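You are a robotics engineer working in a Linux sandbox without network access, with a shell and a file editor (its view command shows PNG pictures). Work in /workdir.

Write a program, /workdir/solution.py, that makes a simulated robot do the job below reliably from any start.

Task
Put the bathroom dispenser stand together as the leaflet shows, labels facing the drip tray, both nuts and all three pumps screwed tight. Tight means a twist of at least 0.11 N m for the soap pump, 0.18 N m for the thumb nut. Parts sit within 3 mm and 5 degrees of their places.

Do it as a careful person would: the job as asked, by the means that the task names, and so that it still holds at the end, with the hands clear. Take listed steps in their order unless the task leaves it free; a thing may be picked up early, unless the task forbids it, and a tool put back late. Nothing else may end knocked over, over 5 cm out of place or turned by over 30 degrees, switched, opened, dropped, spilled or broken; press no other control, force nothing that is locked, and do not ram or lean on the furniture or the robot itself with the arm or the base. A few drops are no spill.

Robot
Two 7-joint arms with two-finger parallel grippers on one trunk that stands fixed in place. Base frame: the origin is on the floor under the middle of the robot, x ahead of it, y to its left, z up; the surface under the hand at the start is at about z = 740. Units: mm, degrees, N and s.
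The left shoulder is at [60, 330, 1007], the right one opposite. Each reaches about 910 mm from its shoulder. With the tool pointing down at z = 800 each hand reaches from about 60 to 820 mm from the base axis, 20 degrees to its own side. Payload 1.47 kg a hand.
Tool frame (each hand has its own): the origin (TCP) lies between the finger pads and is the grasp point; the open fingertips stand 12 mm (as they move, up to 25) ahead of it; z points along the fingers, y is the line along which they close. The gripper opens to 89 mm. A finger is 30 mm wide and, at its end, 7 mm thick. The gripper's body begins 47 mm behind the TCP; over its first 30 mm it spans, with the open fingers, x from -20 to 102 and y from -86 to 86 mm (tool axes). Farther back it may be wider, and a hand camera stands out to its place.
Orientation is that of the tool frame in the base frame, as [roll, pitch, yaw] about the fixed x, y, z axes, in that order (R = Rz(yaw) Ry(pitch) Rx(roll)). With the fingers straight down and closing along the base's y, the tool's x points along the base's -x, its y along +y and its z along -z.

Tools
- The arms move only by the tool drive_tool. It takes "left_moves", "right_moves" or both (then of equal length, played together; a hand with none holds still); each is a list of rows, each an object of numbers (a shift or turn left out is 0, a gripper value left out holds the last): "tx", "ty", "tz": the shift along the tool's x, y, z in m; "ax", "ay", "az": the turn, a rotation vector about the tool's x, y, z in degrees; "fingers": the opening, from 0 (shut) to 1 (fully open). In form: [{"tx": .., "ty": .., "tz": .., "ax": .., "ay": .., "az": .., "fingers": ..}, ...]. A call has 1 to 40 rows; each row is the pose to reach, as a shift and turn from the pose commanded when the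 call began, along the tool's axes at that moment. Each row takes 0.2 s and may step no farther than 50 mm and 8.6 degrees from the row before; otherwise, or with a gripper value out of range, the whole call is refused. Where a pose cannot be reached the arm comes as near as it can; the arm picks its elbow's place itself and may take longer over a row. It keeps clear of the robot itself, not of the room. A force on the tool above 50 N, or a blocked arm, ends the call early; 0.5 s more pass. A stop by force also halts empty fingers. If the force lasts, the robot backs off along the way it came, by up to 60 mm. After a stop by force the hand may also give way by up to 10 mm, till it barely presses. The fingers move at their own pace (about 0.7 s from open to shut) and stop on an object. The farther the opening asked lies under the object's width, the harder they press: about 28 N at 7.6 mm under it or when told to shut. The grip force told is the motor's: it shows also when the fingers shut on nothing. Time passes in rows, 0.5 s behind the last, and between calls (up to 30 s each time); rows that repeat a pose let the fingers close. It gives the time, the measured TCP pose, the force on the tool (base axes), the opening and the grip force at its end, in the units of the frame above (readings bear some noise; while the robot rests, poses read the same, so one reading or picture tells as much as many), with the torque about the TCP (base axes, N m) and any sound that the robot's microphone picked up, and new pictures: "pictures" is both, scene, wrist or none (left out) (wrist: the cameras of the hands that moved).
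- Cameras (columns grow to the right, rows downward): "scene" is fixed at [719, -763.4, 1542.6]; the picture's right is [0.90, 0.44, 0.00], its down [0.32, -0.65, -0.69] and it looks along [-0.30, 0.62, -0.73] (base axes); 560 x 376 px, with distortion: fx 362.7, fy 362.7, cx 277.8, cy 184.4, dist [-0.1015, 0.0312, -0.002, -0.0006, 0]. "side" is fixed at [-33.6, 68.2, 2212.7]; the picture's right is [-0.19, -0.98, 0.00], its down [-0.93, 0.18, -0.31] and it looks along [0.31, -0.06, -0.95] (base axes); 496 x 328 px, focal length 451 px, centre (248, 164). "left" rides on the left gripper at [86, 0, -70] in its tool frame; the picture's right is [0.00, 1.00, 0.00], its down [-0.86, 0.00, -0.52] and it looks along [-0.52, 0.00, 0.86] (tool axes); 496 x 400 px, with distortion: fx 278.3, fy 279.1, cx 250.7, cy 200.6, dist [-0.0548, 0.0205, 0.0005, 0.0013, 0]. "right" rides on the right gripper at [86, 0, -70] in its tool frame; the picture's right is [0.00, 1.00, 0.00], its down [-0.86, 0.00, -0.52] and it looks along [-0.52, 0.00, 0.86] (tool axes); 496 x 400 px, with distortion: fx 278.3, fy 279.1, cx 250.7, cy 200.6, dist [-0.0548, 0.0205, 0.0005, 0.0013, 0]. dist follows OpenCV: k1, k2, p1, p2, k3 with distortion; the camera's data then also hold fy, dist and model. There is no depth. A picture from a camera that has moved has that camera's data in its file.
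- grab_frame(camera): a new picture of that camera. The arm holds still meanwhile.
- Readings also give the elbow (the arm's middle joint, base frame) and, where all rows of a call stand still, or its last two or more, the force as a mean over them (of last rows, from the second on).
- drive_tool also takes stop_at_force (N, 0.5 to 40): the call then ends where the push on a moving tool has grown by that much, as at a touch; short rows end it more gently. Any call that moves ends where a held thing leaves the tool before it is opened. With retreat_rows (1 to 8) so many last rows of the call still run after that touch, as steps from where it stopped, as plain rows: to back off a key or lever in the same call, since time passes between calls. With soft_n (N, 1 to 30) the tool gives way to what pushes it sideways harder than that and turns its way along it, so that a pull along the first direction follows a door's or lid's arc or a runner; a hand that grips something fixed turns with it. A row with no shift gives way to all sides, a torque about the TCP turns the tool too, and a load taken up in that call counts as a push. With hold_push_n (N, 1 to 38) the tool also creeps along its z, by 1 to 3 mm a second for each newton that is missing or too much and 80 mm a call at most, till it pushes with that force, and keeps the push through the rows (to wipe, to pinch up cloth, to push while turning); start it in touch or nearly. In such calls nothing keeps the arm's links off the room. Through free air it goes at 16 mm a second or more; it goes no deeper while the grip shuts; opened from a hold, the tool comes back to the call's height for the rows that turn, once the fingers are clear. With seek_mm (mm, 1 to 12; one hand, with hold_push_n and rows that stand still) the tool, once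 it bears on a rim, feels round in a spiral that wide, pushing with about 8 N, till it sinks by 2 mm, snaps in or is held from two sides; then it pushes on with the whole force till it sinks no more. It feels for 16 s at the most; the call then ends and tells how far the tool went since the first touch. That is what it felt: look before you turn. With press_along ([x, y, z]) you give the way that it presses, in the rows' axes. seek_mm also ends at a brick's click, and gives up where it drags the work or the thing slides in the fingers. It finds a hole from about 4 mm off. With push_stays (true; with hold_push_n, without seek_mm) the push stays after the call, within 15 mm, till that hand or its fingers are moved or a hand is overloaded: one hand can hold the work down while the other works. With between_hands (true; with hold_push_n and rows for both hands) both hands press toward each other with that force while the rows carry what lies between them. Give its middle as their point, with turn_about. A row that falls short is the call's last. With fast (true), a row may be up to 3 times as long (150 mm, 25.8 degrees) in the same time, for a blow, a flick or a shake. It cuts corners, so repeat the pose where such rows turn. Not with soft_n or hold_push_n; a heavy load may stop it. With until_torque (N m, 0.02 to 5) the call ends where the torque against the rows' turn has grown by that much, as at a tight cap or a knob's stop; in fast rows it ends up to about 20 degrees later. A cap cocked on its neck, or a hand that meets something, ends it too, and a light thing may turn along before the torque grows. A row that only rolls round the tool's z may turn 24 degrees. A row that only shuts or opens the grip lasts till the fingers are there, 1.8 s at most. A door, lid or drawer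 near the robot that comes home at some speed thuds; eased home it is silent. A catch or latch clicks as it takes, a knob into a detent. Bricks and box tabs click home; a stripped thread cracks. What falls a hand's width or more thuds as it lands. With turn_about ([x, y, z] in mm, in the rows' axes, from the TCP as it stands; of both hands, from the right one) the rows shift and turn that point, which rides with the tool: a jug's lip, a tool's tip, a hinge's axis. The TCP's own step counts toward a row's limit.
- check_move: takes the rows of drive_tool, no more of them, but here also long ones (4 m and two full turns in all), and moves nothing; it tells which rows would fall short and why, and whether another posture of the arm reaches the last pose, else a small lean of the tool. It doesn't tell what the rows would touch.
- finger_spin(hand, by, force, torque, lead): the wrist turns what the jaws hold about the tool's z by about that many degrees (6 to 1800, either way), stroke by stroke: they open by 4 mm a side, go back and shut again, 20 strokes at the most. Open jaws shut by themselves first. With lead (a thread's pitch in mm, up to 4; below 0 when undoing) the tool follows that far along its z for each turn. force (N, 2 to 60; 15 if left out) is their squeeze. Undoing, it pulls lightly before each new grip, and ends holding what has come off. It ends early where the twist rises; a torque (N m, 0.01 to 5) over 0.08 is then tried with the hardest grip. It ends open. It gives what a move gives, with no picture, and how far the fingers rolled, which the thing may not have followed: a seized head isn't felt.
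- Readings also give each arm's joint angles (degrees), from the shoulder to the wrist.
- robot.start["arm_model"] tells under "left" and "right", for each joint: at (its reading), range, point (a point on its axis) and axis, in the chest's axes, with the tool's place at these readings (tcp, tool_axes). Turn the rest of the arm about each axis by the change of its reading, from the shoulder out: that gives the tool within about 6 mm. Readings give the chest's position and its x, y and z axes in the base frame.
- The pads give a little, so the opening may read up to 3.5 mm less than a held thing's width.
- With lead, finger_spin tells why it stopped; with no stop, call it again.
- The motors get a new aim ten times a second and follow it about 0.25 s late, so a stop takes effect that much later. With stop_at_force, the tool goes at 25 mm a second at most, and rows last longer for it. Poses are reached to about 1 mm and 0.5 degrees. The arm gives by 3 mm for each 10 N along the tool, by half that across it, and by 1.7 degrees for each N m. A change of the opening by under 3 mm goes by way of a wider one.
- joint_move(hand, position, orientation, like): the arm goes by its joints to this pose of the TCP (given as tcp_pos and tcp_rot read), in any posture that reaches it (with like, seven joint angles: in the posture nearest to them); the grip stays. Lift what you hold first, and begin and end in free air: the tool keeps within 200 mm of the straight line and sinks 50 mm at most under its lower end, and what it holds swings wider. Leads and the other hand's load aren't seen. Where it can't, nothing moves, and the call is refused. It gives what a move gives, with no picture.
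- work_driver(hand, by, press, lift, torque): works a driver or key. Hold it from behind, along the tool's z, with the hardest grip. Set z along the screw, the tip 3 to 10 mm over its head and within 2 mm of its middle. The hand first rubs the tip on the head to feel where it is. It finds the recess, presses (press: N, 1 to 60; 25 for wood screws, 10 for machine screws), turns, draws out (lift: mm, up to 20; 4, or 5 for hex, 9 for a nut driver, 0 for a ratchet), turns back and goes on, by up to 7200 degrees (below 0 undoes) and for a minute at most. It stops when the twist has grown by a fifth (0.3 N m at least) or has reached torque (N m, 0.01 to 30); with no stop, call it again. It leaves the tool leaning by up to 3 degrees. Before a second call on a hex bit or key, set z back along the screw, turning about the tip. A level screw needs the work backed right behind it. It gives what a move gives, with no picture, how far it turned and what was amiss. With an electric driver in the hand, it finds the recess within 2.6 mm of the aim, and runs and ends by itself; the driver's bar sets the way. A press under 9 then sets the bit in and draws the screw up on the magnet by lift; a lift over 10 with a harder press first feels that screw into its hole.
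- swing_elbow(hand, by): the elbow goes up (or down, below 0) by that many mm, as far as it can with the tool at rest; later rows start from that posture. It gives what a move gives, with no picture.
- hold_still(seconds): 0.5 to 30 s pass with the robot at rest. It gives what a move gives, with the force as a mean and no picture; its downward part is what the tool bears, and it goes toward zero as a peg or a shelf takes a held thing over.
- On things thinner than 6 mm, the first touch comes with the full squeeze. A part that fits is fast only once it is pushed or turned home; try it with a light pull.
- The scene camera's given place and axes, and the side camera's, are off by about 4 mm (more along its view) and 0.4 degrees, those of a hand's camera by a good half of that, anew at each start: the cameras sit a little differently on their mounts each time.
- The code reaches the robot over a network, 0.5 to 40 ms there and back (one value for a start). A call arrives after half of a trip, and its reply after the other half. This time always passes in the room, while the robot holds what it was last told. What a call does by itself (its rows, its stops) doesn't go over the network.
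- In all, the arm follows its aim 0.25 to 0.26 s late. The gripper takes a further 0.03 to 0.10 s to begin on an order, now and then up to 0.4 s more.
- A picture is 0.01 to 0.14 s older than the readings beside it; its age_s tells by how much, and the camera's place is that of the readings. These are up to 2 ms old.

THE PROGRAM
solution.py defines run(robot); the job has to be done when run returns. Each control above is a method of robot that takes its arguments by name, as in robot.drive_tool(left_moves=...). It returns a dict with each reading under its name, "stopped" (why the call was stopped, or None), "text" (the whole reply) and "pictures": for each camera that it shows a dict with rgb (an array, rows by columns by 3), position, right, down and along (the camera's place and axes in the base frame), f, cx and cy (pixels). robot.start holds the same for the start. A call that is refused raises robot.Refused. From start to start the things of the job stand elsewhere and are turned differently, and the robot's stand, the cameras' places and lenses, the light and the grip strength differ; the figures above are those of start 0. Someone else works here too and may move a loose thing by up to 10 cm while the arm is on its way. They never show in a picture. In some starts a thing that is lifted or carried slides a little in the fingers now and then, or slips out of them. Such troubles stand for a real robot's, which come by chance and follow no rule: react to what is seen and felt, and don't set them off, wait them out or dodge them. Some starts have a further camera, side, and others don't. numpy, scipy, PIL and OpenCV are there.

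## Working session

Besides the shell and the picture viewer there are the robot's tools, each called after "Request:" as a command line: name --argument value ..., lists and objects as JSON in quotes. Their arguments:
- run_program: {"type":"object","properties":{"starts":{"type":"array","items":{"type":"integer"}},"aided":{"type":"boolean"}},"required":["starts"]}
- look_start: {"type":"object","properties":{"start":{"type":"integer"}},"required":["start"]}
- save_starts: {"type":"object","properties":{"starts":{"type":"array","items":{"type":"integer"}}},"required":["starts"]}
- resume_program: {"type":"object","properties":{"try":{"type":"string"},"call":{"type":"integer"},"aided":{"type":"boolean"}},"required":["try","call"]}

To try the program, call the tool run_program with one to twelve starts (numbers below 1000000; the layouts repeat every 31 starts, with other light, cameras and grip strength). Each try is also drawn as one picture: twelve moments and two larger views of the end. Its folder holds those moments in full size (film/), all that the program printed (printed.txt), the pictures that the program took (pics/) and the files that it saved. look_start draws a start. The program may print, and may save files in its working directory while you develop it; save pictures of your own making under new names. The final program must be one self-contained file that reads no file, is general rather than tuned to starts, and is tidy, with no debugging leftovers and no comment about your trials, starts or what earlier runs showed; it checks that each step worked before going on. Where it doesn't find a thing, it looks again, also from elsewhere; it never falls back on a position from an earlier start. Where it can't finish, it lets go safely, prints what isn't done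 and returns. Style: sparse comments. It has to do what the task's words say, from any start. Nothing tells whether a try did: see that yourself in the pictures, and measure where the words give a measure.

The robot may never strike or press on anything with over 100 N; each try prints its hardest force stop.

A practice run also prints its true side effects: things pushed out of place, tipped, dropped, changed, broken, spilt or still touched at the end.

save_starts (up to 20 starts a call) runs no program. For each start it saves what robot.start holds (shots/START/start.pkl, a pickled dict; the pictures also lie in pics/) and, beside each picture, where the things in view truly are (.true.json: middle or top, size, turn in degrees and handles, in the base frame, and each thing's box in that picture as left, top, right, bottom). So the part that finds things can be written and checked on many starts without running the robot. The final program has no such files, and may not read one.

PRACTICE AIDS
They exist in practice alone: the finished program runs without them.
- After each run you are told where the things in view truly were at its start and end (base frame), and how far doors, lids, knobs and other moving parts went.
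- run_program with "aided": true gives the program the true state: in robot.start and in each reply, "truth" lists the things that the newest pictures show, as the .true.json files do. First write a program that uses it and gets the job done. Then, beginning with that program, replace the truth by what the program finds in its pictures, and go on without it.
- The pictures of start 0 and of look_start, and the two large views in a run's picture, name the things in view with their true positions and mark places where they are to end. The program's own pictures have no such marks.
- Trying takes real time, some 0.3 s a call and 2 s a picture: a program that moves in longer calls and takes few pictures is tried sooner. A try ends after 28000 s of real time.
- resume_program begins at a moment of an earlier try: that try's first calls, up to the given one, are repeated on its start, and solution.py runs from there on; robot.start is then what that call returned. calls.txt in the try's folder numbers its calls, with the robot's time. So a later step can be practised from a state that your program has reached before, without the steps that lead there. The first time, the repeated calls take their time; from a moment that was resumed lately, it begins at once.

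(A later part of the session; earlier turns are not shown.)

```bash
cd /workdir; ls; wc -l src/*.py; ls runs 2>/dev/null | tail -20; cat tools/bd.sh tools/bs.sh tools/lg.sh
```

```text
__pycache__
old
pics
runs
shots
solution.py
src
start0
tools
view
   346 src/p1_geometry.py
   150 src/p2_parts.py
   449 src/p3_fit.py
   222 src/p4_arm.py
   437 src/p5_room.py
   258 src/p6_cell.py
   469 src/p7_job.py
    77 src/x_base.py
    85 src/x_debug.py
    72 src/x_lab.py
    41 src/x_stress.py
  2606 total
031_start149
032_start155
032_start158
032_start160
032_start161
032_start164
032_start165
032_start168
032_start172
033_start169
033_start173
033_start176
033_start177
033_start178
033_start179
033_start181
033_start182
033_start184
033_start185
033_start192
#!/bin/bash
cd /workdir; cat src/p[0-9]*.py src/x_debug.py > solution.py; python3 -m py_compile solution.py
#!/bin/bash
# bs.sh STOP_AT CAP tray bottle bar nut pump
cd /workdir; (cat src/p[0-9]*.py src/x_debug.py; echo "STOP_AT,CAP,DROP='$1',$2,dict(Tray=$3,Bottle=$4,Bar=$5,Nut=$6,Pump=$7)"; cat src/x_stress.py) > solution.py; python3 -m py_compile solution.py
#!/bin/bash
# lg.sh run from to [grep -v pattern]
awk -v a=$2 -v b=$3 '$1>=a && $1<=b' /workdir/runs/$1*/log.txt | grep -v "known\|${4:-zzzz}" | sed -e 's/  */ /g; s/\[ /[/g; s/ \]/]/g; s/stopped in row \([0-9]*\) ([a-z]* hand): /STOP\1 /; s/; the commanded pose is now the measured one//; s/{.stop_at_force.: /{f/; s/drive/d/; s/ tilt0.0//; s/press_along[^]]*]//; s/-0\.\([] ]\)/0\1/g; s/\([0-9]\)\.\([] ]\)/\1\2/g; s/hold_push_n/hp/; s/until_torque/ut/; s/the force on the tool//' | cut -c1-${W:-210}
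```

```bash
cd /workdir; cat src/p7_job.py
```

```text
# ---------------------------------------------------------------- the job

PUMP_RESTING, NUT_RESTING, SCREWING_HEIGHT = BOTTLE_TOP - 68.4, STUD_TOP - 2.5, TABLE + POST_TOP + 39
TOUCH, STROKE = {"stop_at_force": 6}, 145

# The width in the grip, the opening and lift between strokes, the twists needed and aimed at, and the most turning.
Thread = collections.namedtuple("Thread", "width opening lift needed aim most")
NUT_THREAD, PUMP_THREAD = Thread(26.3, 38, 0, 0.18, 0.28, 3600), Thread(31.6, 46, 46, 0.11, 0.21, 1500)


class Job(Cell):
    def __init__(self, robot):
        super().__init__(robot)
        stand, self.taken_from = self.stand, None
        any_way = np.array([turn(z=yaw) for yaw in range(0, 360, 15)])
        self.tray.target = Target(shift(0, TRAY_ROW, PLATE) @ any_way[::12], stand, (17, 12), 10.5)
        self.bar.target = Target(shift(0, ROW, POST_TOP) @ any_way[::12], stand, (25, 22, 19), 4)
        for bottle, x in zip(self.bottles, SOCKETS):
            bottle.target = Target([shift(x, ROW, PLATE)], stand, (25, 22), 3)
        self.studs = [Target(shift(x, ROW, NUT_RESTING) @ any_way[::2], stand, (6, 4), 2.5, 9.5, from_above=True)
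                      for x in POSTS]
        self.necks = [Target(shift(z=PUMP_RESTING) @ any_way, bottle, (73, 10, 7), 3, 5.6) for bottle in self.bottles]

    def take(self, thing, pick):
        arm, goal, width = pick.arm, thing.pose @ pick.grasp.pose, pick.grasp.width
        start = shift(*pick.approach) @ goal
        if norm((start - arm.aim)[:3, 3]) > 3 or norm(rotation_between(arm.aim, start)) > 2:
            arm.line(start)
        stopped = arm.line(shift(*5 * unit(pick.approach)) @ goal, **TOUCH) or arm.line_up(goal, 1, 1.5, **TOUCH)
        blocked = stopped and norm((arm.pose - goal)[:3, 3]) > 5
        if blocked or abs(arm.grip(0) - width) > 4.5:
            arm.grip(width + pick.margins.gap)
            arm.line(start)
            thing.lose()
            raise Trouble(f"the fingers {'did not get to' if blocked else 'missed'} the {thing.name}")
        arm.held, self.taken_from = thing, thing.pose
        thing.views, thing.screwed, thing.hard_to_take = [], 0, False
        thing.attach(arm)
        if arm.slide(pick.lift, stop_at_force=14) or abs(arm.opening - width) > 4.5:
            arm.line(goal, **TOUCH)
            self.let_go(self.taken_from, width + pick.margins.gap, pick.approach)
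            thing.lose()
            raise Trouble(f"the {thing.name} did not come up with the hand")

    def let_go(self, pose, opening, retreat):
        arm = self.busy
        arm.held.attach(None)
        arm.held.pose, arm.held = pose, None
        arm.grip(opening)
        arm.slide(retreat)

    def in_hand(self, grasp, view):
        """Finds how the held thing sits in the fingers; False if it doesn't show there."""
        expected = inverse(grasp.pose)
        found = find_in_hand(self.held, expected, view, self.busy.opening)
        self.held.local = expected if found is None else found
        return found is not None

    def lower(self, goal, gates, slack, feel):
        """Lowers the hand till what it holds touches; False if that isn't at the height of the goal."""
        arm = self.busy
        for height in gates:
            gate = shift(z=height) @ goal
            touched = arm.line(gate, **TOUCH) or arm.line_up(gate, **TOUCH)
            if touched:
                break
        else:
            touched = arm.slide(((goal - arm.pose)[2, 3] - 14) * UP, step=4, **TOUCH)
        if feel and (arm.pose - goal)[2, 3] > slack:
            arm.drive([np.zeros(6)] * 2, hold_push_n=9, seek_mm=4, press_along=(-arm.pose[2, :3]).tolist())
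        return bool(touched) and (arm.pose - goal)[2, 3] < slack

    def put(self, thing, grasp, place):
        arm, target = self.busy, place.target
        self.go(arm, place.joints)
        for attempt in range(4):
            if target.base and abs(arm.opening - grasp.width) > 4.5:
                raise Trouble(f"the {thing.name} slid in the fingers")
            view = self.look()
            if not self.in_hand(grasp, view) and target.base:
                raise Trouble(f"the {thing.name} doesn't show in the hand")
            if target.base:
                self.check_stand(view)
            goal = target.poses[place.index] @ inverse(thing.local)
            hover = shift(z=target.hover) @ goal
            if norm((hover - arm.aim)[:3, 3]) > 3 or norm(rotation_between(arm.aim, hover)) > 1:
                arm.line(hover, step=8)
            if self.lower(goal, target.gates, target.slack, attempt > 0) or target.base is None:
                self.let_go(target.poses[place.index], max(grasp.width, arm.opening) + RELEASE.gap, place.retreat)
                return
            arm.line(hover)
        raise Trouble(f"the {thing.name} does not go home")

    def carry(self, thing, plan):
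        """Takes a thing after a fresh look at it, and sets it down; gives its target, or None if there is no plan."""
        seen_from = None
        for _ in range(6):
            move = plan()
            if move is None:
                return None
            pick, place = move
            self.go(pick.arm, pick.joints, pick.grasp.width + pick.margins.gap)
            if seen_from is not None and norm((pick.arm.pose - seen_from)[:3, 3]) < 60:
                break
            planned, seen_from = thing.pose, pick.arm.pose
            if not self.check(thing, self.look()):
                seen_from = None
            elif all(norm((new - old)[:3, 3]) < 12 and norm(rotation_between(old, new)) < 12
                     for old, new in ((planned, thing.pose), (seen_from, pick.arm.pose))):
                pick = plan_pick(pick.arm, thing, pick.grasp, self.known(thing), [pick.lift], pick.margins)
                if pick:
                    break
        else:
            raise Trouble(f"the {thing.name} does not stay where it is seen")
        self.take(thing, pick)
        self.put(thing, pick.grasp, place)
        if place.target.base is None:
            self.check(thing, self.look())
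        return place.target

    def spots(self, thing, target=None, keep_clear=()):
        """Places on the table for a thing, if possible in easy reach of the arm that is nearest to its target."""
        def liked(spots):
            reaches = norm(spots[:, :2] - shoulders[:, None])
            onward = reaches[np.argmin(norm(target.poses[0, :2, 3] - shoulders))] if target else 0
            return (2 * ramp(np.abs(reaches.min(0) - 460), 80, 220) + ramp(reaches.max(0), 600, 800)
                    + 4 * ramp(onward, 580, 720) + norm((spots - thing.middle)[:, :2]) / 400)

        shoulders = np.array([arm.chain.shoulder[:2] for arm in self.arms])
        return free_spots(thing, self.known(thing) + list(keep_clear), self.area, liked)

    def plan_step(self, thing, target, things, keep_clear, margins):
        """A move to the target, or else to a place on the table, if possible one that leads on to the target."""
        def leads_on(pose):
            return plan_move(self.arms, thing.placed_at(pose), target, things) is not None

        if isinstance(thing, Bottle) and target and not thing.label_found:
            self.read_label(thing)
            target = target if thing.label_found else None
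        move = target and plan_move(self.arms, thing, target, things, margins)
        if move is None:
            spots = self.spots(thing, target, keep_clear)
            move = target and plan_move(self.arms, thing, spots, things, margins, leads_on)
            move = move or plan_move(self.arms, thing, spots, things, margins)
        return move

    def shove_holder(self, thing):
        """Slides the pump holder a little way off a thing; False if that doesn't help."""
        holder = self.holder
        pick = holder.pose is not None and plan_shove(self.arms, holder, self.holder_home, thing, self.known(holder, thing))
        if pick:
            opening, goal = pick.grasp.width + pick.margins.gap, shift(*pick.lift[:2]) @ holder.pose
            self.go(pick.arm, pick.joints, opening)
            self.take(holder, pick)
            self.let_go(goal, opening, pick.approach)
            self.check(holder, self.look())
        return bool(pick)

    def nudge(self, thing):
        """Drags a thing into the open with the fingertips on its top; False if there is no way to."""
        plan = plan_nudge(self.arms, thing, self.known(thing))
        if plan:
            arm, tool, pull = plan
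            self.go(arm, arm.chain.solve(shift(z=65) @ tool)[0], 0)
            arm.slide(-72 * UP, stop_at_force=3)
            parts = np.r_[np.zeros(6), np.linspace(0, 1, int(norm(pull) / 4) + 2)]
            arm.follow(shifted(arm.aim, np.outer(parts, pull)), hold_push_n=5, press_along=(-arm.pose[2, :3]).tolist())
            arm.slide(60 * UP)
            thing.lose(thing.middle + pull)
        return bool(plan)

    def bring(self, thing, target=None, keep_clear=(), waiting=()):
        """Brings a thing to the target, or just out of the way; what hinders that is set aside first."""
        def plan(goal, *without):
            return self.plan_step(thing, goal, self.known(thing, *without), keep_clear, margins)

        margins = ROOMY
        for _ in range(8):
            if thing.pose is None:
                self.hunt(thing)
            reached = self.carry(thing, lambda: plan(target))
            if reached:
                if target in (None, reached):
                    return
                margins = ROOMY
                continue
            skin = apply(thing.pose, thing.skin(10))
            near = [t for t in self.known(thing, *waiting) if t.loose and not t.fitted and t.distance(skin).min() < 120]
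            if near and plan(None, *near):
                hindrance = min(near, key=lambda t: (plan(None, t) is None, t.distance(skin).min()))
                self.bring(hindrance, None, keep_clear, (*waiting, thing))
            elif margins is ROOMY:
                margins = NARROW
            elif can_take(self.arms, thing, self.known(thing)) or not (self.shove_holder(thing) or self.nudge(thing)):
                break
        thing.lose()
        thing.hard_to_take = True
        raise Trouble(f"the {thing.name} cannot be taken")

    def set_aside(self):
        """Puts what the hand holds on the table, or else back where it was."""
        arm, thing = self.busy, self.held
        self.in_hand(Grasp(inverse(thing.local), arm.opening, 0), self.look())
        grasp, things = Grasp(inverse(thing.local), max(arm.opening, thing.holds[0][2]), 0), self.known(thing)
        for target in (self.spots(thing), Target([self.taken_from])):
            for _, index in pairings([(arm, grasp, arm.joints, 0)], target, things):
                place = plan_place(arm, thing, grasp, target, index, things)
                if place:
                    return self.put(thing, grasp, place)
        raise Trouble(f"the {thing.name} cannot be set down")

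    def review(self):
        """Measures the stand, and drops from it the parts that aren't held down and no longer show in their seats."""
        views = self.measure_stand()
        unlocked = [self.bar] if self.bar.fitted else self.bottles
        for part in [self.tray] + unlocked * (not any(nut.fitted for nut in self.nuts)):
            if part.fitted:
                seat = part.pose
                if not in_seat(part, views, self.known()):
                    part.lose()
                else:
                    part.pose = seat

    def recover(self):
        """After a step went wrong: empties the hand, and finds the stand and the parts that are lost."""
        arm, thing = self.busy, self.held
        if thing and arm.empty:
            self.let_go(None, 0, max(0, TABLE + 170 - arm.pose[2, 3]) * UP)
            thing.lose(arm.pose[:3, 3])
        elif thing:
            self.set_aside()
        if self.surveyed:
            self.review()
        for thing in (self.holder, *self.parts):
            if thing.pose is None and thing.lost_at is not None:
                with contextlib.suppress(Trouble):
                    self.hunt(thing)

    def finish(self):
        """Leaves the hands empty and clear."""
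        with contextlib.suppress(Trouble):
            if self.held and not self.busy.empty:
                self.set_aside()
        with contextlib.suppress(Trouble):
            if self.held and not self.busy.empty:
                self.busy.slide(-300 * UP, **TOUCH)
        with contextlib.suppress(Trouble):
            if self.held:
                self.let_go(None, self.busy.opening + ROOMY.gap, -70 * self.busy.pose[:3, 2] + 30 * UP)
            self.park()

    def clear_stand(self, *but):
        for part in self.known(self.stand, *but):
            stray = part.loose and not part.fitted and part.pose is not None and not part.seated
            if stray and part.distance(apply(self.stand.pose, self.stand.skin(5))).min() < 6:
                self.bring(part)

    def draw_stand_near(self):
        """Slides the stand by an empty socket till an upright hand reaches every screw."""
        stand = self.stand
        for _ in range(8):
            if spare_reach(self.arms, stand.pose) > 0 or any(bottle.fitted for bottle in self.bottles):
                return
            self.clear_stand()
            plan = plan_drag(self.arms, stand, self.known(stand, *stand.riders), self.area)
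            if plan is None:
                break
            arm, tool, pull, poses, hindrances = plan
            if hindrances:
                self.bring(hindrances[0], None, [Stand(pose) for pose in poses[::2]])
                continue
            self.go(arm, arm.chain.solve(shift(z=70) @ tool)[0], 0)
            self.check_stand(self.look())
            if arm.line(shift(z=26) @ tool, **TOUCH) or arm.line_up(shift(z=26) @ tool, 1.5, 2, **TOUCH):
                raise Trouble("the fingers did not get into the socket")
            arm.line(tool, **TOUCH)
            way = unit(pull)
            arm.slide(20 * way - 2 * UP, step=6)
            arm.slide(pull - 2 * UP, step=9)
            done = np.clip(((arm.pose - tool)[:3, 3] @ way - 10) / norm(pull), 0, 1)
            arm.slide(-17 * way + 4 * UP, step=6)
            arm.slide(70 * UP)
            stand.pose = blend(poses[0], poses[-1], done)
            self.measure_stand()
            if done < 0.3:
                raise Trouble("the stand did not slide")
        raise Trouble("the stand cannot be brought within reach")

    def make_sure(self, part, fault, views=()):
        """Looks from two sides whether a part is in its seat."""
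        part.views = self.look_round(part.middle, 220, 2, directions(55, 40), views or [self.look()], but=part)
        if not in_seat(part, part.views, self.known()):
            part.lose()
            raise Trouble(f"the {part.name} {fault}")

    def fix(self, part):
        part.pose = upright(*part.pose[:2, 3], yaw_of(part.pose), part.target.poses[0, 2, 3] - part.target.sink)
        part.attach(self.stand)

    def install(self, part):
        """Brings a part to its place on the stand, unless it is there."""
        if part.fitted:
            return
        if not part.seated:
            self.clear_stand(part)
            self.bring(part, part.target)
            self.make_sure(part, "does not sit in its place")
        self.fix(part)
        if isinstance(part, Bottle):
            part.label_found = False
            self.read_label(part)
            if not part.seated:
                part.attach(None)
                raise Trouble(f"the label of the {part.name} faces the wrong way")

    def hand_for(self, part):
        """The arm that turns a part from above, its postures over it by wrist angle, and its pose round it unwound."""
        centre = upright(*part.pose[:2, 3], 180, SCREWING_HEIGHT) @ DOWN
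        postures = {arm: arm.chain.solve(shift(z=50) @ centre, spare=2)[0] for arm in self.arms}
        arm = min(self.arms, key=lambda arm: strain(postures[arm]) + (arm is not self.busy))
        if np.isnan(postures[arm]).any():
            raise Trouble(f"the {part.name} is out of reach")
        sense = np.sign(arm.chain.axes[6] @ arm.chain.tool[:3, 2])
        return arm, lambda wound: np.r_[postures[arm][:6], sense * wound], centre @ turn(z=-sense * postures[arm][6])

    def grip_on_thread(self, part, thread, goal):
        arm = self.busy
        from_above = (arm.aim - goal)[2, 3] > 10
        blocked = from_above and arm.line(shift(z=4) @ goal, **TOUCH) or arm.line_up(goal, 1, 1.5, **TOUCH)
        if blocked or abs(arm.grip(0) - thread.width) > 4.5:
            arm.grip(thread.opening)
            arm.slide(60 * UP)
            raise Trouble(f"the fingers did not get round the {part.name}")

    def turn_loose(self, pump, angle):
        """Lifts a pump off the start of its thread, and sets it on again, turned by up to this angle."""
        arm, posture, centre = self.hand_for(pump)
        spout = signed_angle(centre[:3, 0], pump.pose[:3, 1], -UP)
        starts = [start for start in spout + np.array([-180, 0, 180]) if 60 - STROKE < start < STROKE]
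        start = min(starts, key=lambda start: abs(start + angle))
        end = np.clip(start + angle, -STROKE, STROKE)
        self.go(arm, posture(start), PUMP_THREAD.opening)
        self.grip_on_thread(pump, PUMP_THREAD, centre @ turn(z=start))
        for wound, pull in ((start - 25, 5), (start - 50, 2), (start - 75, 2)):
            arm.slide(pull * UP)
            arm.roll(-25, step=9)
            if not arm.slide(8 * UP, step=4, **TOUCH):
                arm.roll(end - wound)
                break
        else:
            end = wound
        self.lower(centre @ turn(z=end), (10,), 2.5, True)
        pump.pose = pump.pose @ turn(z=start - end)
        arm.grip(PUMP_THREAD.opening)
        arm.slide(60 * UP)

    def aim_spout(self, pump):
        """Points the spout at the tray before the pump is screwed on, for its thread takes whole turns."""
        for attempt in range(6):
            ways = directions(75, 55)
            behind = ways[unit(ways[:, :2]) @ pump.pose[:2, 1] > -0.45]
            views = self.look_round(apply(pump.pose, 85 * UP), 190, 2, behind, but=pump)
            self.make_sure(pump, "did not stay on its thread", views)
            off = signed_angle(pump.pose[:3, 1], self.stand.pose[:3, 1], -UP)
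            if abs(off) < 2.5 + 0.5 * attempt:
                return
            self.turn_loose(pump, off)
        raise Trouble("the spout cannot be pointed at the tray")

    def tighten(self, arm, thread, twists):
        """Turns on in small steps, noting the twists, till they show the thread to be tight or the fingers slip."""
        for _ in range(14):
            if arm.wound > 168:
                break
            arm.drive([(0, 0, 0, 0, 0, 3.5)] * 3)
            if norm(arm.reading("ft_force")[:2]) > 9 or abs(arm.opening - thread.width) > 4.5:
                return False
            twists.append(arm.reading("torque")[2])
            if len(twists) > 1 and np.mean(twists[-2:]) > thread.aim:
                return True
        return sum(twist > thread.needed + 0.035 for twist in twists) > 2

    def screw(self, part, thread):
        """Turns a part home from above, stroke by stroke. A spout is kept between the fingers."""
        arm, posture, centre = self.hand_for(part)
        spout, wound, tight, twists = signed_angle(centre[:3, 0], part.pose[:3, 1], -UP), None, False, []
        for _ in range(20):
            start = (spout + STROKE) % 180 - STROKE if thread.lift else -STROKE
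            goal = centre @ turn(z=start)
            if wound is None:
                self.go(arm, posture(start), thread.opening)
            elif arm.line(shift(z=thread.lift) @ centre @ turn(z=wound)) or arm.roll(start - wound, until_torque=0.3):
                break
            self.grip_on_thread(part, thread, goal)
            tight = arm.roll(STROKE - start, hold_push_n=4, until_torque=0.13) and self.tighten(arm, thread, twists)
            turned = (signed_angle(goal[:3, 0], arm.pose[:3, 0], -UP) + 15) % 360 - 15
            wound, spout, part.pose = start + turned, spout + turned, part.pose @ turn(z=-turned)
            part.screwed += turned
            arm.grip(thread.opening)
            arm.aim = arm.pose
            if tight or part.screwed > thread.most:
                break
        if tight and thread.lift:
            # The bottle has turned along within its play, and is turned back to the middle of it.
            arm.grip(0)
            arm.roll(-3.5)
            arm.grip(thread.opening)
        arm.slide(60 * UP)
        if not tight:
            raise Trouble(f"the {part.name} did not get tight")

    def fasten(self, parts, target, thread):
        """Puts the handiest of these parts on its thread, unless one is there already, and screws it tight."""
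        if any(part.fitted and part.target is target for part in parts):
            return
        free, axis = [part for part in parts if not part.fitted], target.poses[0, :3, 3]
        part = min(free, key=lambda part: (part.pose is None, part.hard_to_take, part.pose is None or norm(part.middle - axis)))
        for other in free:
            other.target = target if other is part else None
        if not part.seated or part.screwed > thread.most:
            self.clear_stand(part)
            self.bring(part, target)
        down = part.pose[2, 3] < axis[2] - target.sink + 2
        try:
            if isinstance(part, Pump) and not part.screwed:
                self.aim_spout(part)
            elif not part.screwed:
                self.make_sure(part, "did not stay on its thread")
            self.screw(part, thread)
        except Trouble:
            part.lose()
            raise
        self.fix(part)
        if not down:
            self.make_sure(part, "is not all the way down")

    def assemble(self):
        """Does what is left to do, in the leaflet's order."""
        if not self.surveyed:
            self.get_bearings()
        self.draw_stand_near()
        for part in (self.tray, *self.bottles, self.bar):
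            self.install(part)
        for stud in self.studs:
            self.fasten(self.nuts, stud, NUT_THREAD)
        for neck in self.necks:
            self.fasten(self.pumps, neck, PUMP_THREAD)
        self.review()
        if not self.tray.fitted:
            raise Trouble("the drip tray is no longer in its place")


def run(robot):
    job, troubles = Job(robot), collections.Counter()
    while troubles.total() < 15 and max(troubles.values(), default=0) < 4:
        try:
            if troubles:
                job.recover()
            job.assemble()
            break
        except Exception as trouble:
            print(trouble)
            troubles[str(trouble)] += 1
    job.finish()
    missing = [part.name for part in job.parts if not part.fitted]
    if missing:
        print("Not in place:", ", ".join(missing))
```

```bash
cd /workdir; cat src/p6_cell.py; cat src/x_debug.py src/x_stress.py
```

```text
# ---------------------------------------------------------------- moving about and finding things

SURVEY = ((440, 130), (700, 130), (700, 430), (440, 440))
WHOLE_TABLE = ((230, 1000), (-720, 720))


class Cell:
    """The arms, and what is known of the things. A thing without a pose has not been found."""

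    def __init__(self, robot):
        state = dict(robot.start)
        self.arms = [Arm(robot, state, side) for side in ("right", "left")]
        self.busy, self.surveyed, self.holder_home = None, False, None
        self.stand, self.tray, self.bar, self.holder = Stand(), Tray(), Bar(), Holder()
        self.bottles = [Bottle("shampoo", "green"), Bottle("conditioner", "cream"), Bottle("body wash", "brown")]
        self.nuts, self.pumps = [Nut() for _ in POSTS], [Pump() for _ in SOCKETS]
        self.parts = [self.bar, self.tray, *self.bottles, *self.pumps, *self.nuts]
        self.leaflet, self.rest = Leaflet(), Rest()
        self.things = [self.leaflet, self.holder, self.rest, self.stand, *self.parts]
        self.area = np.array([(440.0, 800.0), (-450.0, 450.0)])

    @property
    def held(self):
        return self.busy and self.busy.held

    @property
    def floor(self):
        """The height that the hands keep above, for the sake of tall things that have not been found."""
        return TABLE + BOTTLE_TOP * any(thing.pose is None for thing in (self.stand, *self.bottles))

    def known(self, *but):
        return [thing for thing in self.things if thing.pose is not None and thing not in but]

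    def parking(self, arm):
        return arm.chain.solve(upright(300, 560 * arm.outward, 180 + 40 * arm.outward, 1150) @ DOWN)[0]

    def park(self):
        if self.busy:
            arm = self.busy
            self.go(arm, self.parking(arm), 0)
            self.busy = None
            if np.abs(arm.joints - self.parking(arm)).max() > 40:
                arm.jump(self.parking(arm))

    def go(self, arm, joints, opening=None):
        """Brings one arm to a posture, with the other out of its way."""
        if self.busy is not arm:
            self.park()
            self.busy = arm
        things = self.known(arm.held)
        if opening is not None and hand_gap(arm.pose, opening, things) > 5:
            arm.asked = opening
        for attempt in range(4):
            arm.raise_elbow()
            way = route(arm, joints, things, self.floor)
            stopped = way and arm.travel(*way)
            if way and stopped != FELL_SHORT:
                break
            if attempt or not way:
                back_off(arm, things)
        if way is None:
            raise Trouble(f"the {arm.side} arm has no free way")
        if stopped:
            raise Trouble(f"the {arm.side} arm was stopped on its way")
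        if opening not in (None, arm.asked):
            arm.grip(opening)

    def look(self):
        return self.busy.look(self.area[0, 0])

    def look_at(self, point, distance, ways, arms=None, but=None):
        """A view of the point from the handiest of these directions."""
        if not len(ways):
            return None
        options, things = [], self.known()
        poses = np.vstack([camera_poses(point, distance * part, ways) for part in (1, 1.25)])
        eyes = placed(poses, CAMERA[None, :3, 3])[:, 0]
        marks = point + 15 * np.r_[circle(6), [UP]]
        hidden = [np.any([marks[:, 2] < 0] + [t.hides(eye, marks) for t in things if t is not but], 0) for eye in eyes]
        cramped = hand_gap(poses, 0, things, table=self.floor) < 22
        costs = 6 * np.mean(hidden, 1) + norm(eyes - point) / distance * 3 + 99 * cramped
        for arm in arms or self.arms:
            joints = arm.chain.solve(poses)
            total = costs + strain(joints) + 2 * way_length(joints, arm.joints) + 2 * (arm is not self.busy)
            options += [(cost, arm, posture) for cost, posture in zip(total, joints) if cost < 99]
        for _, arm, joints in sorted(options, key=lambda option: option[0])[:12]:
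            if route(arm, joints, things, self.floor) is not None:
                self.go(arm, joints, 0)
                return self.look()
        return None

    def look_round(self, point, distance, count, ways, views=(), **choices):
        """Views of the point from several of these directions, as far as they can be had."""
        views = list(views)
        while len(views) < count:
            for view in views:
                ways = ways[unit(ways[:, :2]) @ unit((view.eye - point)[:2]) < 0.4]
            view = self.look_at(point, distance, ways, **choices)
            if view is None:
                break
            views.append(view)
        return views

    def survey(self):
        views, camera = [], frame(aimed(-UP, (0, -1, 0)))
        for arm in self.arms:
            for x, y in SURVEY:
                joints = arm.chain.solve(shift(x, y * arm.outward, TABLE + 425) @ camera @ inverse(CAMERA))[0]
                self.go(arm, joints, 0)
                views.append(self.look())
        return views

    def spot(self, thing, views, region, finder=search, part=1.0):
        """Searches the views for a thing; gives how sure the find is, from 1 on for good, or 0 if below this part."""
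        sureness = finder(thing, views, self.known(thing, *thing.riders), region) / thing.sure if views else 0
        thing.pose, thing.views = (thing.pose, list(views)) if sureness > part else (None, [])
        thing.label_found = False
        return sureness * (sureness > part)

    def around(self, point, reach, beyond):
        """The region about a point, as far as it is on the table."""
        limits = self.area + [-beyond, beyond]
        return np.clip(point[:2, None] + [-reach, reach], limits[:, :1], limits[:, 1:])

    def inspect(self, thing, point, reach, doubtful):
        """Searches round a point from several sides, and again round a find that is doubtful or far from it.

        A doubtful find that both rounds agree on is added to the list.
        """
        spines = []
        for distance in (270, 220):
            point, thing.pose = np.r_[self.around(point, 0, 60)[:, 0], min(point[2], TABLE + 60)], None
            views = self.look_round(point, distance, 4, directions(75, 55))
            sureness = self.spot(thing, views, self.around(point, reach, 110), search_fallen if thing.loose else search, 0.6)
            if not sureness or sureness > 1 and (spines or norm((thing.middle - point)[:2]) < 90):
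                return bool(sureness)
            point, reach = thing.middle, 60
            spines.append(apply(thing.pose, thing.spine))
        if norm(spines[0] - spines[1]).max() < 5:
            doubtful.append((thing.pose, thing.views))
        thing.pose = None
        return False

    def hunt(self, thing, anywhere=True):
        """Looks for a thing: where it was last, over the whole table, then round whatever could hide it."""
        thing.lose()
        last, thing.lost_at, doubtful = thing.lost_at, None, []
        if last is not None and self.inspect(thing, last, 200, doubtful):
            return
        if anywhere and self.spot(thing, self.survey(), WHOLE_TABLE, part=0.7):
            if self.inspect(thing, thing.middle, 60, doubtful):
                return
        for cover in [self.holder, self.stand, *self.pumps, self.tray, self.bar]:
            if cover.pose is not None and cover is not thing and not cover.fitted:
                spot = np.r_[cover.middle[:2], TABLE + 30]
                views = self.look_round(spot, 260, 4, directions(60, 45), but=cover)
                region = self.around(spot, 60 + norm(cover.bounds.half), 50)
                for some in (views, *itertools.combinations(views, 2)):
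                    if self.spot(thing, some, region) and not (thing.loose and unsteadiness(thing, self.known(thing)) > 0.8):
                        return
                if thing.loose and self.spot(thing, views, region, search_fallen):
                    return
        if not doubtful:
            raise Trouble(f"the {thing.name} is nowhere to be seen")
        thing.pose, thing.views = doubtful[0]

    def confirm(self, thing, view):
        """Refines a thing's pose with a new view; False if that doesn't show it there."""
        before, things = thing.pose, self.known()
        earlier = [v for v in thing.views if v.sees(thing.corners, ()).any()][-4:] if not thing.flat else []
        settle(thing, earlier + [view], things)
        if support(thing, [view], things) < 0.7 * thing.sure or is_double(thing, things):
            thing.pose = before
            return False
        thing.views = thing.views[-8:] + [view]
        if norm(rotation_between(before, thing.pose)) > 25:
            thing.label_found = False
        return True

    def check(self, thing, view):
        """Makes sure of a thing and its loose neighbours, if need be from elsewhere; False if one had to be looked for."""
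        near = [other for other in self.known(thing) if (other.loose and not other.fitted or other is self.holder)
                and other.distance(thing.corners).min() < 70 and view.sees(other.corners, self.known(other)).mean() > 0.7]
        doubted = [other for other in (thing, *near) if not self.confirm(other, view)]
        lost = [other for other in doubted if not self.confirm(
            other, self.look_round(other.middle, 230, 2, directions(70, 55, 40), [view], but=other)[-1])]
        for other in lost:
            self.hunt(other)
        return not lost

    def check_stand(self, view):
        """A single view can't place the stand well, but it can tell that the stand has been moved."""
        pose, things = self.stand.pose, self.known()
        fit(self.stand, [view], things, freedom((1.5, 1.5, 0), (0, 0, 0.5)), (2, 1))
        shares = edge_shares(self.stand, [view], things)
        self.stand.pose = pose
        if (shares.sum() + 25) / (len(shares) + 50) < 0.26:
            raise Trouble("the stand is not where it was")

    def measure_stand(self):
        """Places the stand anew, and gives the views of it."""
        stand = self.stand
        for _ in range(3):
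            if stand.pose is None:
                self.hunt(stand)
            before, views = stand.pose, self.look_round(stand.middle - 35 * UP, 250, 4, directions(70, 50), but=stand)
            if views and fit(stand, views, self.known(), FLAT, (8, 4, 2, 1.2, 0.8)) > 0.36:
                return views
            if not self.spot(stand, views, self.around(before[:3, 3], 150, 50)):
                stand.lose(before[:3, 3])
        raise Trouble("the stand doesn't show well")

    def read_label(self, bottle):
        ways = directions(55, 40)
        for _ in range(5):
            faces = find_label(bottle, self.known())
            if bottle.label_found:
                return
            view = self.look_at(bottle.middle, 230, ways[np.max(ways @ faces.T, 1) > 0.45], but=bottle)
            if view is None:
                return
            ways = ways[ways @ unit(view.eye - bottle.middle) < 0.97]
            if bottle.fitted:
                bottle.views.append(view)
            else:
                self.check(bottle, view)

    def get_bearings(self):
        """Finds the things, and the errors in the mounts of the hand cameras."""
        self.park()
        for arm in self.arms:
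            arm.jump(self.parking(arm))
        views = self.survey()
        self.spot(self.leaflet, views, ((600, 1000), WHOLE_TABLE[1]))
        for thing in (self.holder, self.bar, self.tray, self.stand, *self.bottles):
            self.spot(thing, views, WHOLE_TABLE)
        if self.bar.pose is not None and self.bar.pose[2, 3] > TABLE + 5:
            self.rest.pose = self.bar.pose @ shift(z=TABLE - self.bar.pose[2, 3])
        if self.stand.pose is None:
            self.hunt(self.stand)
        calibrate(self.known(self.leaflet, self.rest), views, self.known(), views[::len(SURVEY)])
        for thing in self.pumps + self.nuts:
            self.spot(thing, views, WHOLE_TABLE)
        self.area = np.transpose([f(np.vstack([t.corners for t in self.known(self.leaflet)])[:, :2], 0)
                                  for f in (np.min, np.max)])
        close = [view for arm in self.arms[::-1]
                 for view in self.look_round(self.stand.middle - 35 * UP, 240, 3, directions(70, 50), arms=[arm], but=self.stand)]
        flat = [t for t in self.known(self.leaflet, self.rest) if not isinstance(t, Pump)]
        calibrate(flat, views + close, self.known(), close, (4, 2, 1.2, 0.8, 0.8))
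        for thing in self.known():
            thing.views += close
        self.surveyed, self.holder_home = True, None if self.holder.pose is None else self.holder.middle
        for thing in self.parts:
            if thing.pose is None:
                with contextlib.suppress(Trouble):
                    self.hunt(thing, anywhere=False)


# ================================================================ development logging
import resource, pickle, time, traceback, sys
np.set_printoptions(suppress=True,linewidth=200,precision=1)
_LOG=open('log.txt','w'); _D={'n':0,'job':None,'depth':0,'t':0,'truth':[], 'sum':[]}
def _log(*a): print(f"{_D['n']:4d} {_D['t']:6.1f}"+' '*(1+_D['depth']),*a,file=_LOG,flush=True)
_call=Arm.call
def _c(self,name,**k):
    _D['n']+=1
    try: o=_call(self,name,**k)
    except Trouble as e: _D['n']-=1; _log('REFUSED',e); raise
    _D['t']=o.get('time_s',_D['t'])
    if 'truth' in o and name=='grab_frame': _D['truth']=o['truth']
    if name!='grab_frame':
        rows=k.get(self.side+'_moves',[]); opt={a:b for a,b in k.items() if not a.endswith('_moves') and a not in('position','orientation','like','hand')}
        extra=[l for l in o['text'].split('\n') if l and not l.startswith(('time_s','left_','right_','chest','left joints','right joints','truth'))]
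        last=np.array([rows[-1][a]*m for a,m in zip(('tx','ty','tz','ax','ay','az'),[1e3]*3+[1]*3)]) if rows else ''
        _log(f"> {self.side[0]} {name[:5]}{len(rows)} {last} {opt or ''} @{self.pose[:3,3]} q{self.joints.round().astype(int)} F{self.reading('ft_force')} T{self.state[self.side+'_torque']} w{self.opening}",*extra)
    return o
Arm.call=_c
_look=Arm.look
def _l(self,*a):
    v=_look(self,*a); j=_D['job']; v.n=_D['n']; _log('look',self.side,v.eye)
    pickle.dump(dict(n=_D['n'],side=self.side,tool=self.pose,opening=self.opening,table_from=a[0],mount=self.mount.copy(),truth=_D['truth'],
        poses=[(t.name,t.pose,t.fitted) for t in j.things],held=j.held and j.things.index(j.held),lost=[i for i,t in enumerate(j.things) if t.pose is None],stack=[f.name for f in traceback.extract_stack() if f.name not in ('g','_l','_i')][-6:]),open('looks.pkl','ab'))
    return v
Arm.look=_l
def _desc(t):
    if t.pose is None: return t.name+' None'
    s=f"{t.name} {t.middle} yaw{yaw_of(t.pose):.1f} tilt{angle_between(t.pose[:3,2],UP):.1f}"
    c=[u for u in _D['truth'] if t.name in u['name']]
    if c:
        u=min(c,key=lambda u:norm(u['centre']-t.middle)); s+=f" | true {u['centre']} {u['yaw']} {u['tilt']} err{t.middle-u['centre']}"
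    return s
def _show(x):
    if isinstance(x,Thing): return _desc(x)
    if isinstance(x,Pick): return f"pick({x.arm.side} w{x.grasp.width} at{x.grasp.pose[:3,3]} z{x.grasp.pose[:3,2]} lift{x.lift})"
    if isinstance(x,Grasp): return f"grasp({x.pose[:3,3]} z{np.round(x.pose[:3,2],2).tolist()})"
    if isinstance(x,Place): return f"place({x.target.poses[x.index][:3,3]} base={x.target.base and x.target.base.name})"
    if isinstance(x,(bool,np.bool_,int,str)): return str(x)
    if isinstance(x,(float,np.floating)): return f'{x:.2f}'
    return ''
def _wrap(cls,name,enter=True):
    f=getattr(cls,name)
    def g(self,*a,**k):
        if enter: _log(name,*filter(None,map(_show,a)))
        _D['depth']+=1; t0=time.process_time()
        try: r=f(self,*a,**k)
        except Trouble as e: _D['depth']-=1; _log('!!',name,e); raise
        except Exception: _D['depth']-=1; _log('!! BUG',traceback.format_exc()); print('BUG',name); raise
        _D['depth']-=1; t0=time.process_time()-t0
        _log('=',name,_show(r),*[_show(x) for x in (a[:1] if name!='in_hand' else [self.held]) if isinstance(x,Thing)],(self.held.local-inverse(a[0].pose))[:3,3] if name=='in_hand' else '',f'cpu{t0:.0f}' if t0>2 else ''); return r
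    setattr(cls,name,g)
for _n in 'take put screw lower tighten hunt bring install fasten draw_stand_near read_label make_sure get_bearings measure_stand set_aside aim_spout inspect nudge shove_holder review recover'.split(): _wrap(Job,_n)
for _n in 'in_hand confirm spot plan_step check_stand'.split(): _wrap(Job,_n,False)
def _wf(name):
    f=globals()[name]
    def g(t,*a,**k):
        r=f(t,*a,**k); _D[name]=r
        if sys._getframe(1).f_code.co_name in('confirm','in_seat','make_sure','review','put','measure_stand'): _log('   ',name,_show(r),_desc(t) if name in('fit','best_fit','settle_upright') else '')
        return r
    globals()[name]=g
for _n in 'best_fit fit support settle_upright evidence in_seat'.split(): _wf(_n)
def _timed(name):
    f=getattr(Job,name)
    def g(self,*a):
        n,t=_D['n'],_D['t']
        try: return f(self,*a)
        finally:
            if _D['n']>n: _D['sum'].append(f"{name[0]}{n}:{_D['t']-t:.0f}")
            if name=='get_bearings':
                for x in self.things: _log('known',_desc(x))
                _log('mounts',[np.round(r.mount,2).tolist() for r in self.arms],self.area.tolist())
    setattr(Job,name,g)
for _n in 'get_bearings draw_stand_near install fasten recover'.split(): _timed(_n)
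_init=Job.__init__
def _ii(self,r): _init(self,r); _D['job']=self
Job.__init__=_ii
_run=run
def run(robot):
    t0=time.process_time()
    try: _run(robot)
    except Exception: traceback.print_exc(limit=-4); _log(traceback.format_exc())
    print(' '.join(_D['sum']),f"t{_D['t']:.0f} cpu{time.process_time()-t0:.0f} mem{resource.getrusage(0).ru_maxrss//1000}")

# ================================================================ stress: lets things fall
_S={'left':None,'rng':None,'count':collections.Counter()}
_take=Job.take
def _t(self,thing,pick):
    if _S['rng'] is None: _S['rng']=np.random.default_rng(int(abs(self.stand.pose[0,3])*1000))
    _S['left']=None; _take(self,thing,pick); r=_S['rng']
    if _S['count'][id(thing)]<2 and r.random()<DROP[type(thing).__name__]/(1+_S['count'][id(thing)]): _S['left']=r.uniform(0.5,11)
Job.take=_t
_send=Arm.send
def _s(self,twists,**o):
    if self.held and _S['left'] is not None and self.asked==0 and 'hold_push_n' not in o:
        tw=np.array(twists,float); dur=max(.2*len(tw),norm(tw[-1,:3])/25*('stop_at_force' in o))
        if _S['left']<dur:
            k=int(_S['left']/dur*len(tw)); _S['left']=None; _S['count'][id(self.held)]+=1
            rows=[dict(zip(("tx","ty","tz","ax","ay","az"),(t/np.repeat([1000,1],3)).tolist()),fingers=0 if i<k else (self.opening+9)/OPEN) for i,t in enumerate(tw[:k+4])]
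            self.call('drive_tool',**{f'{self.side}_moves':rows},**o); _log('DROP',self.held.name,self.pose[:3,3],f'{k}/{len(tw)}')
            _send(self,[np.zeros(6)]); return 'left'
        _S['left']-=dur+.6
    return _send(self,twists,**o)
Arm.send=_s
class _Enough(BaseException): pass
_fasten=Job.fasten
def _f(self,parts,target,thread):
    if STOP_AT=='nut' or STOP_AT=='pump' and thread.lift: raise _Enough
    _fasten(self,parts,target,thread)
Job.fasten=_f
_inst=Job.install
def _is(self,part):
    if STOP_AT==part.name: raise _Enough
    _inst(self,part)
Job.install=_is
_rec=Job.recover
def _r(self):
    if _D['t']>CAP: print('CAP'); raise _Enough
    _rec(self)
Job.recover=_r
_run2=run
def run(robot):
    try: _run2(robot)
    except _Enough: _D['job'].finish(); print(' '.join(_D['sum']),f"t{_D['t']:.0f}")
```

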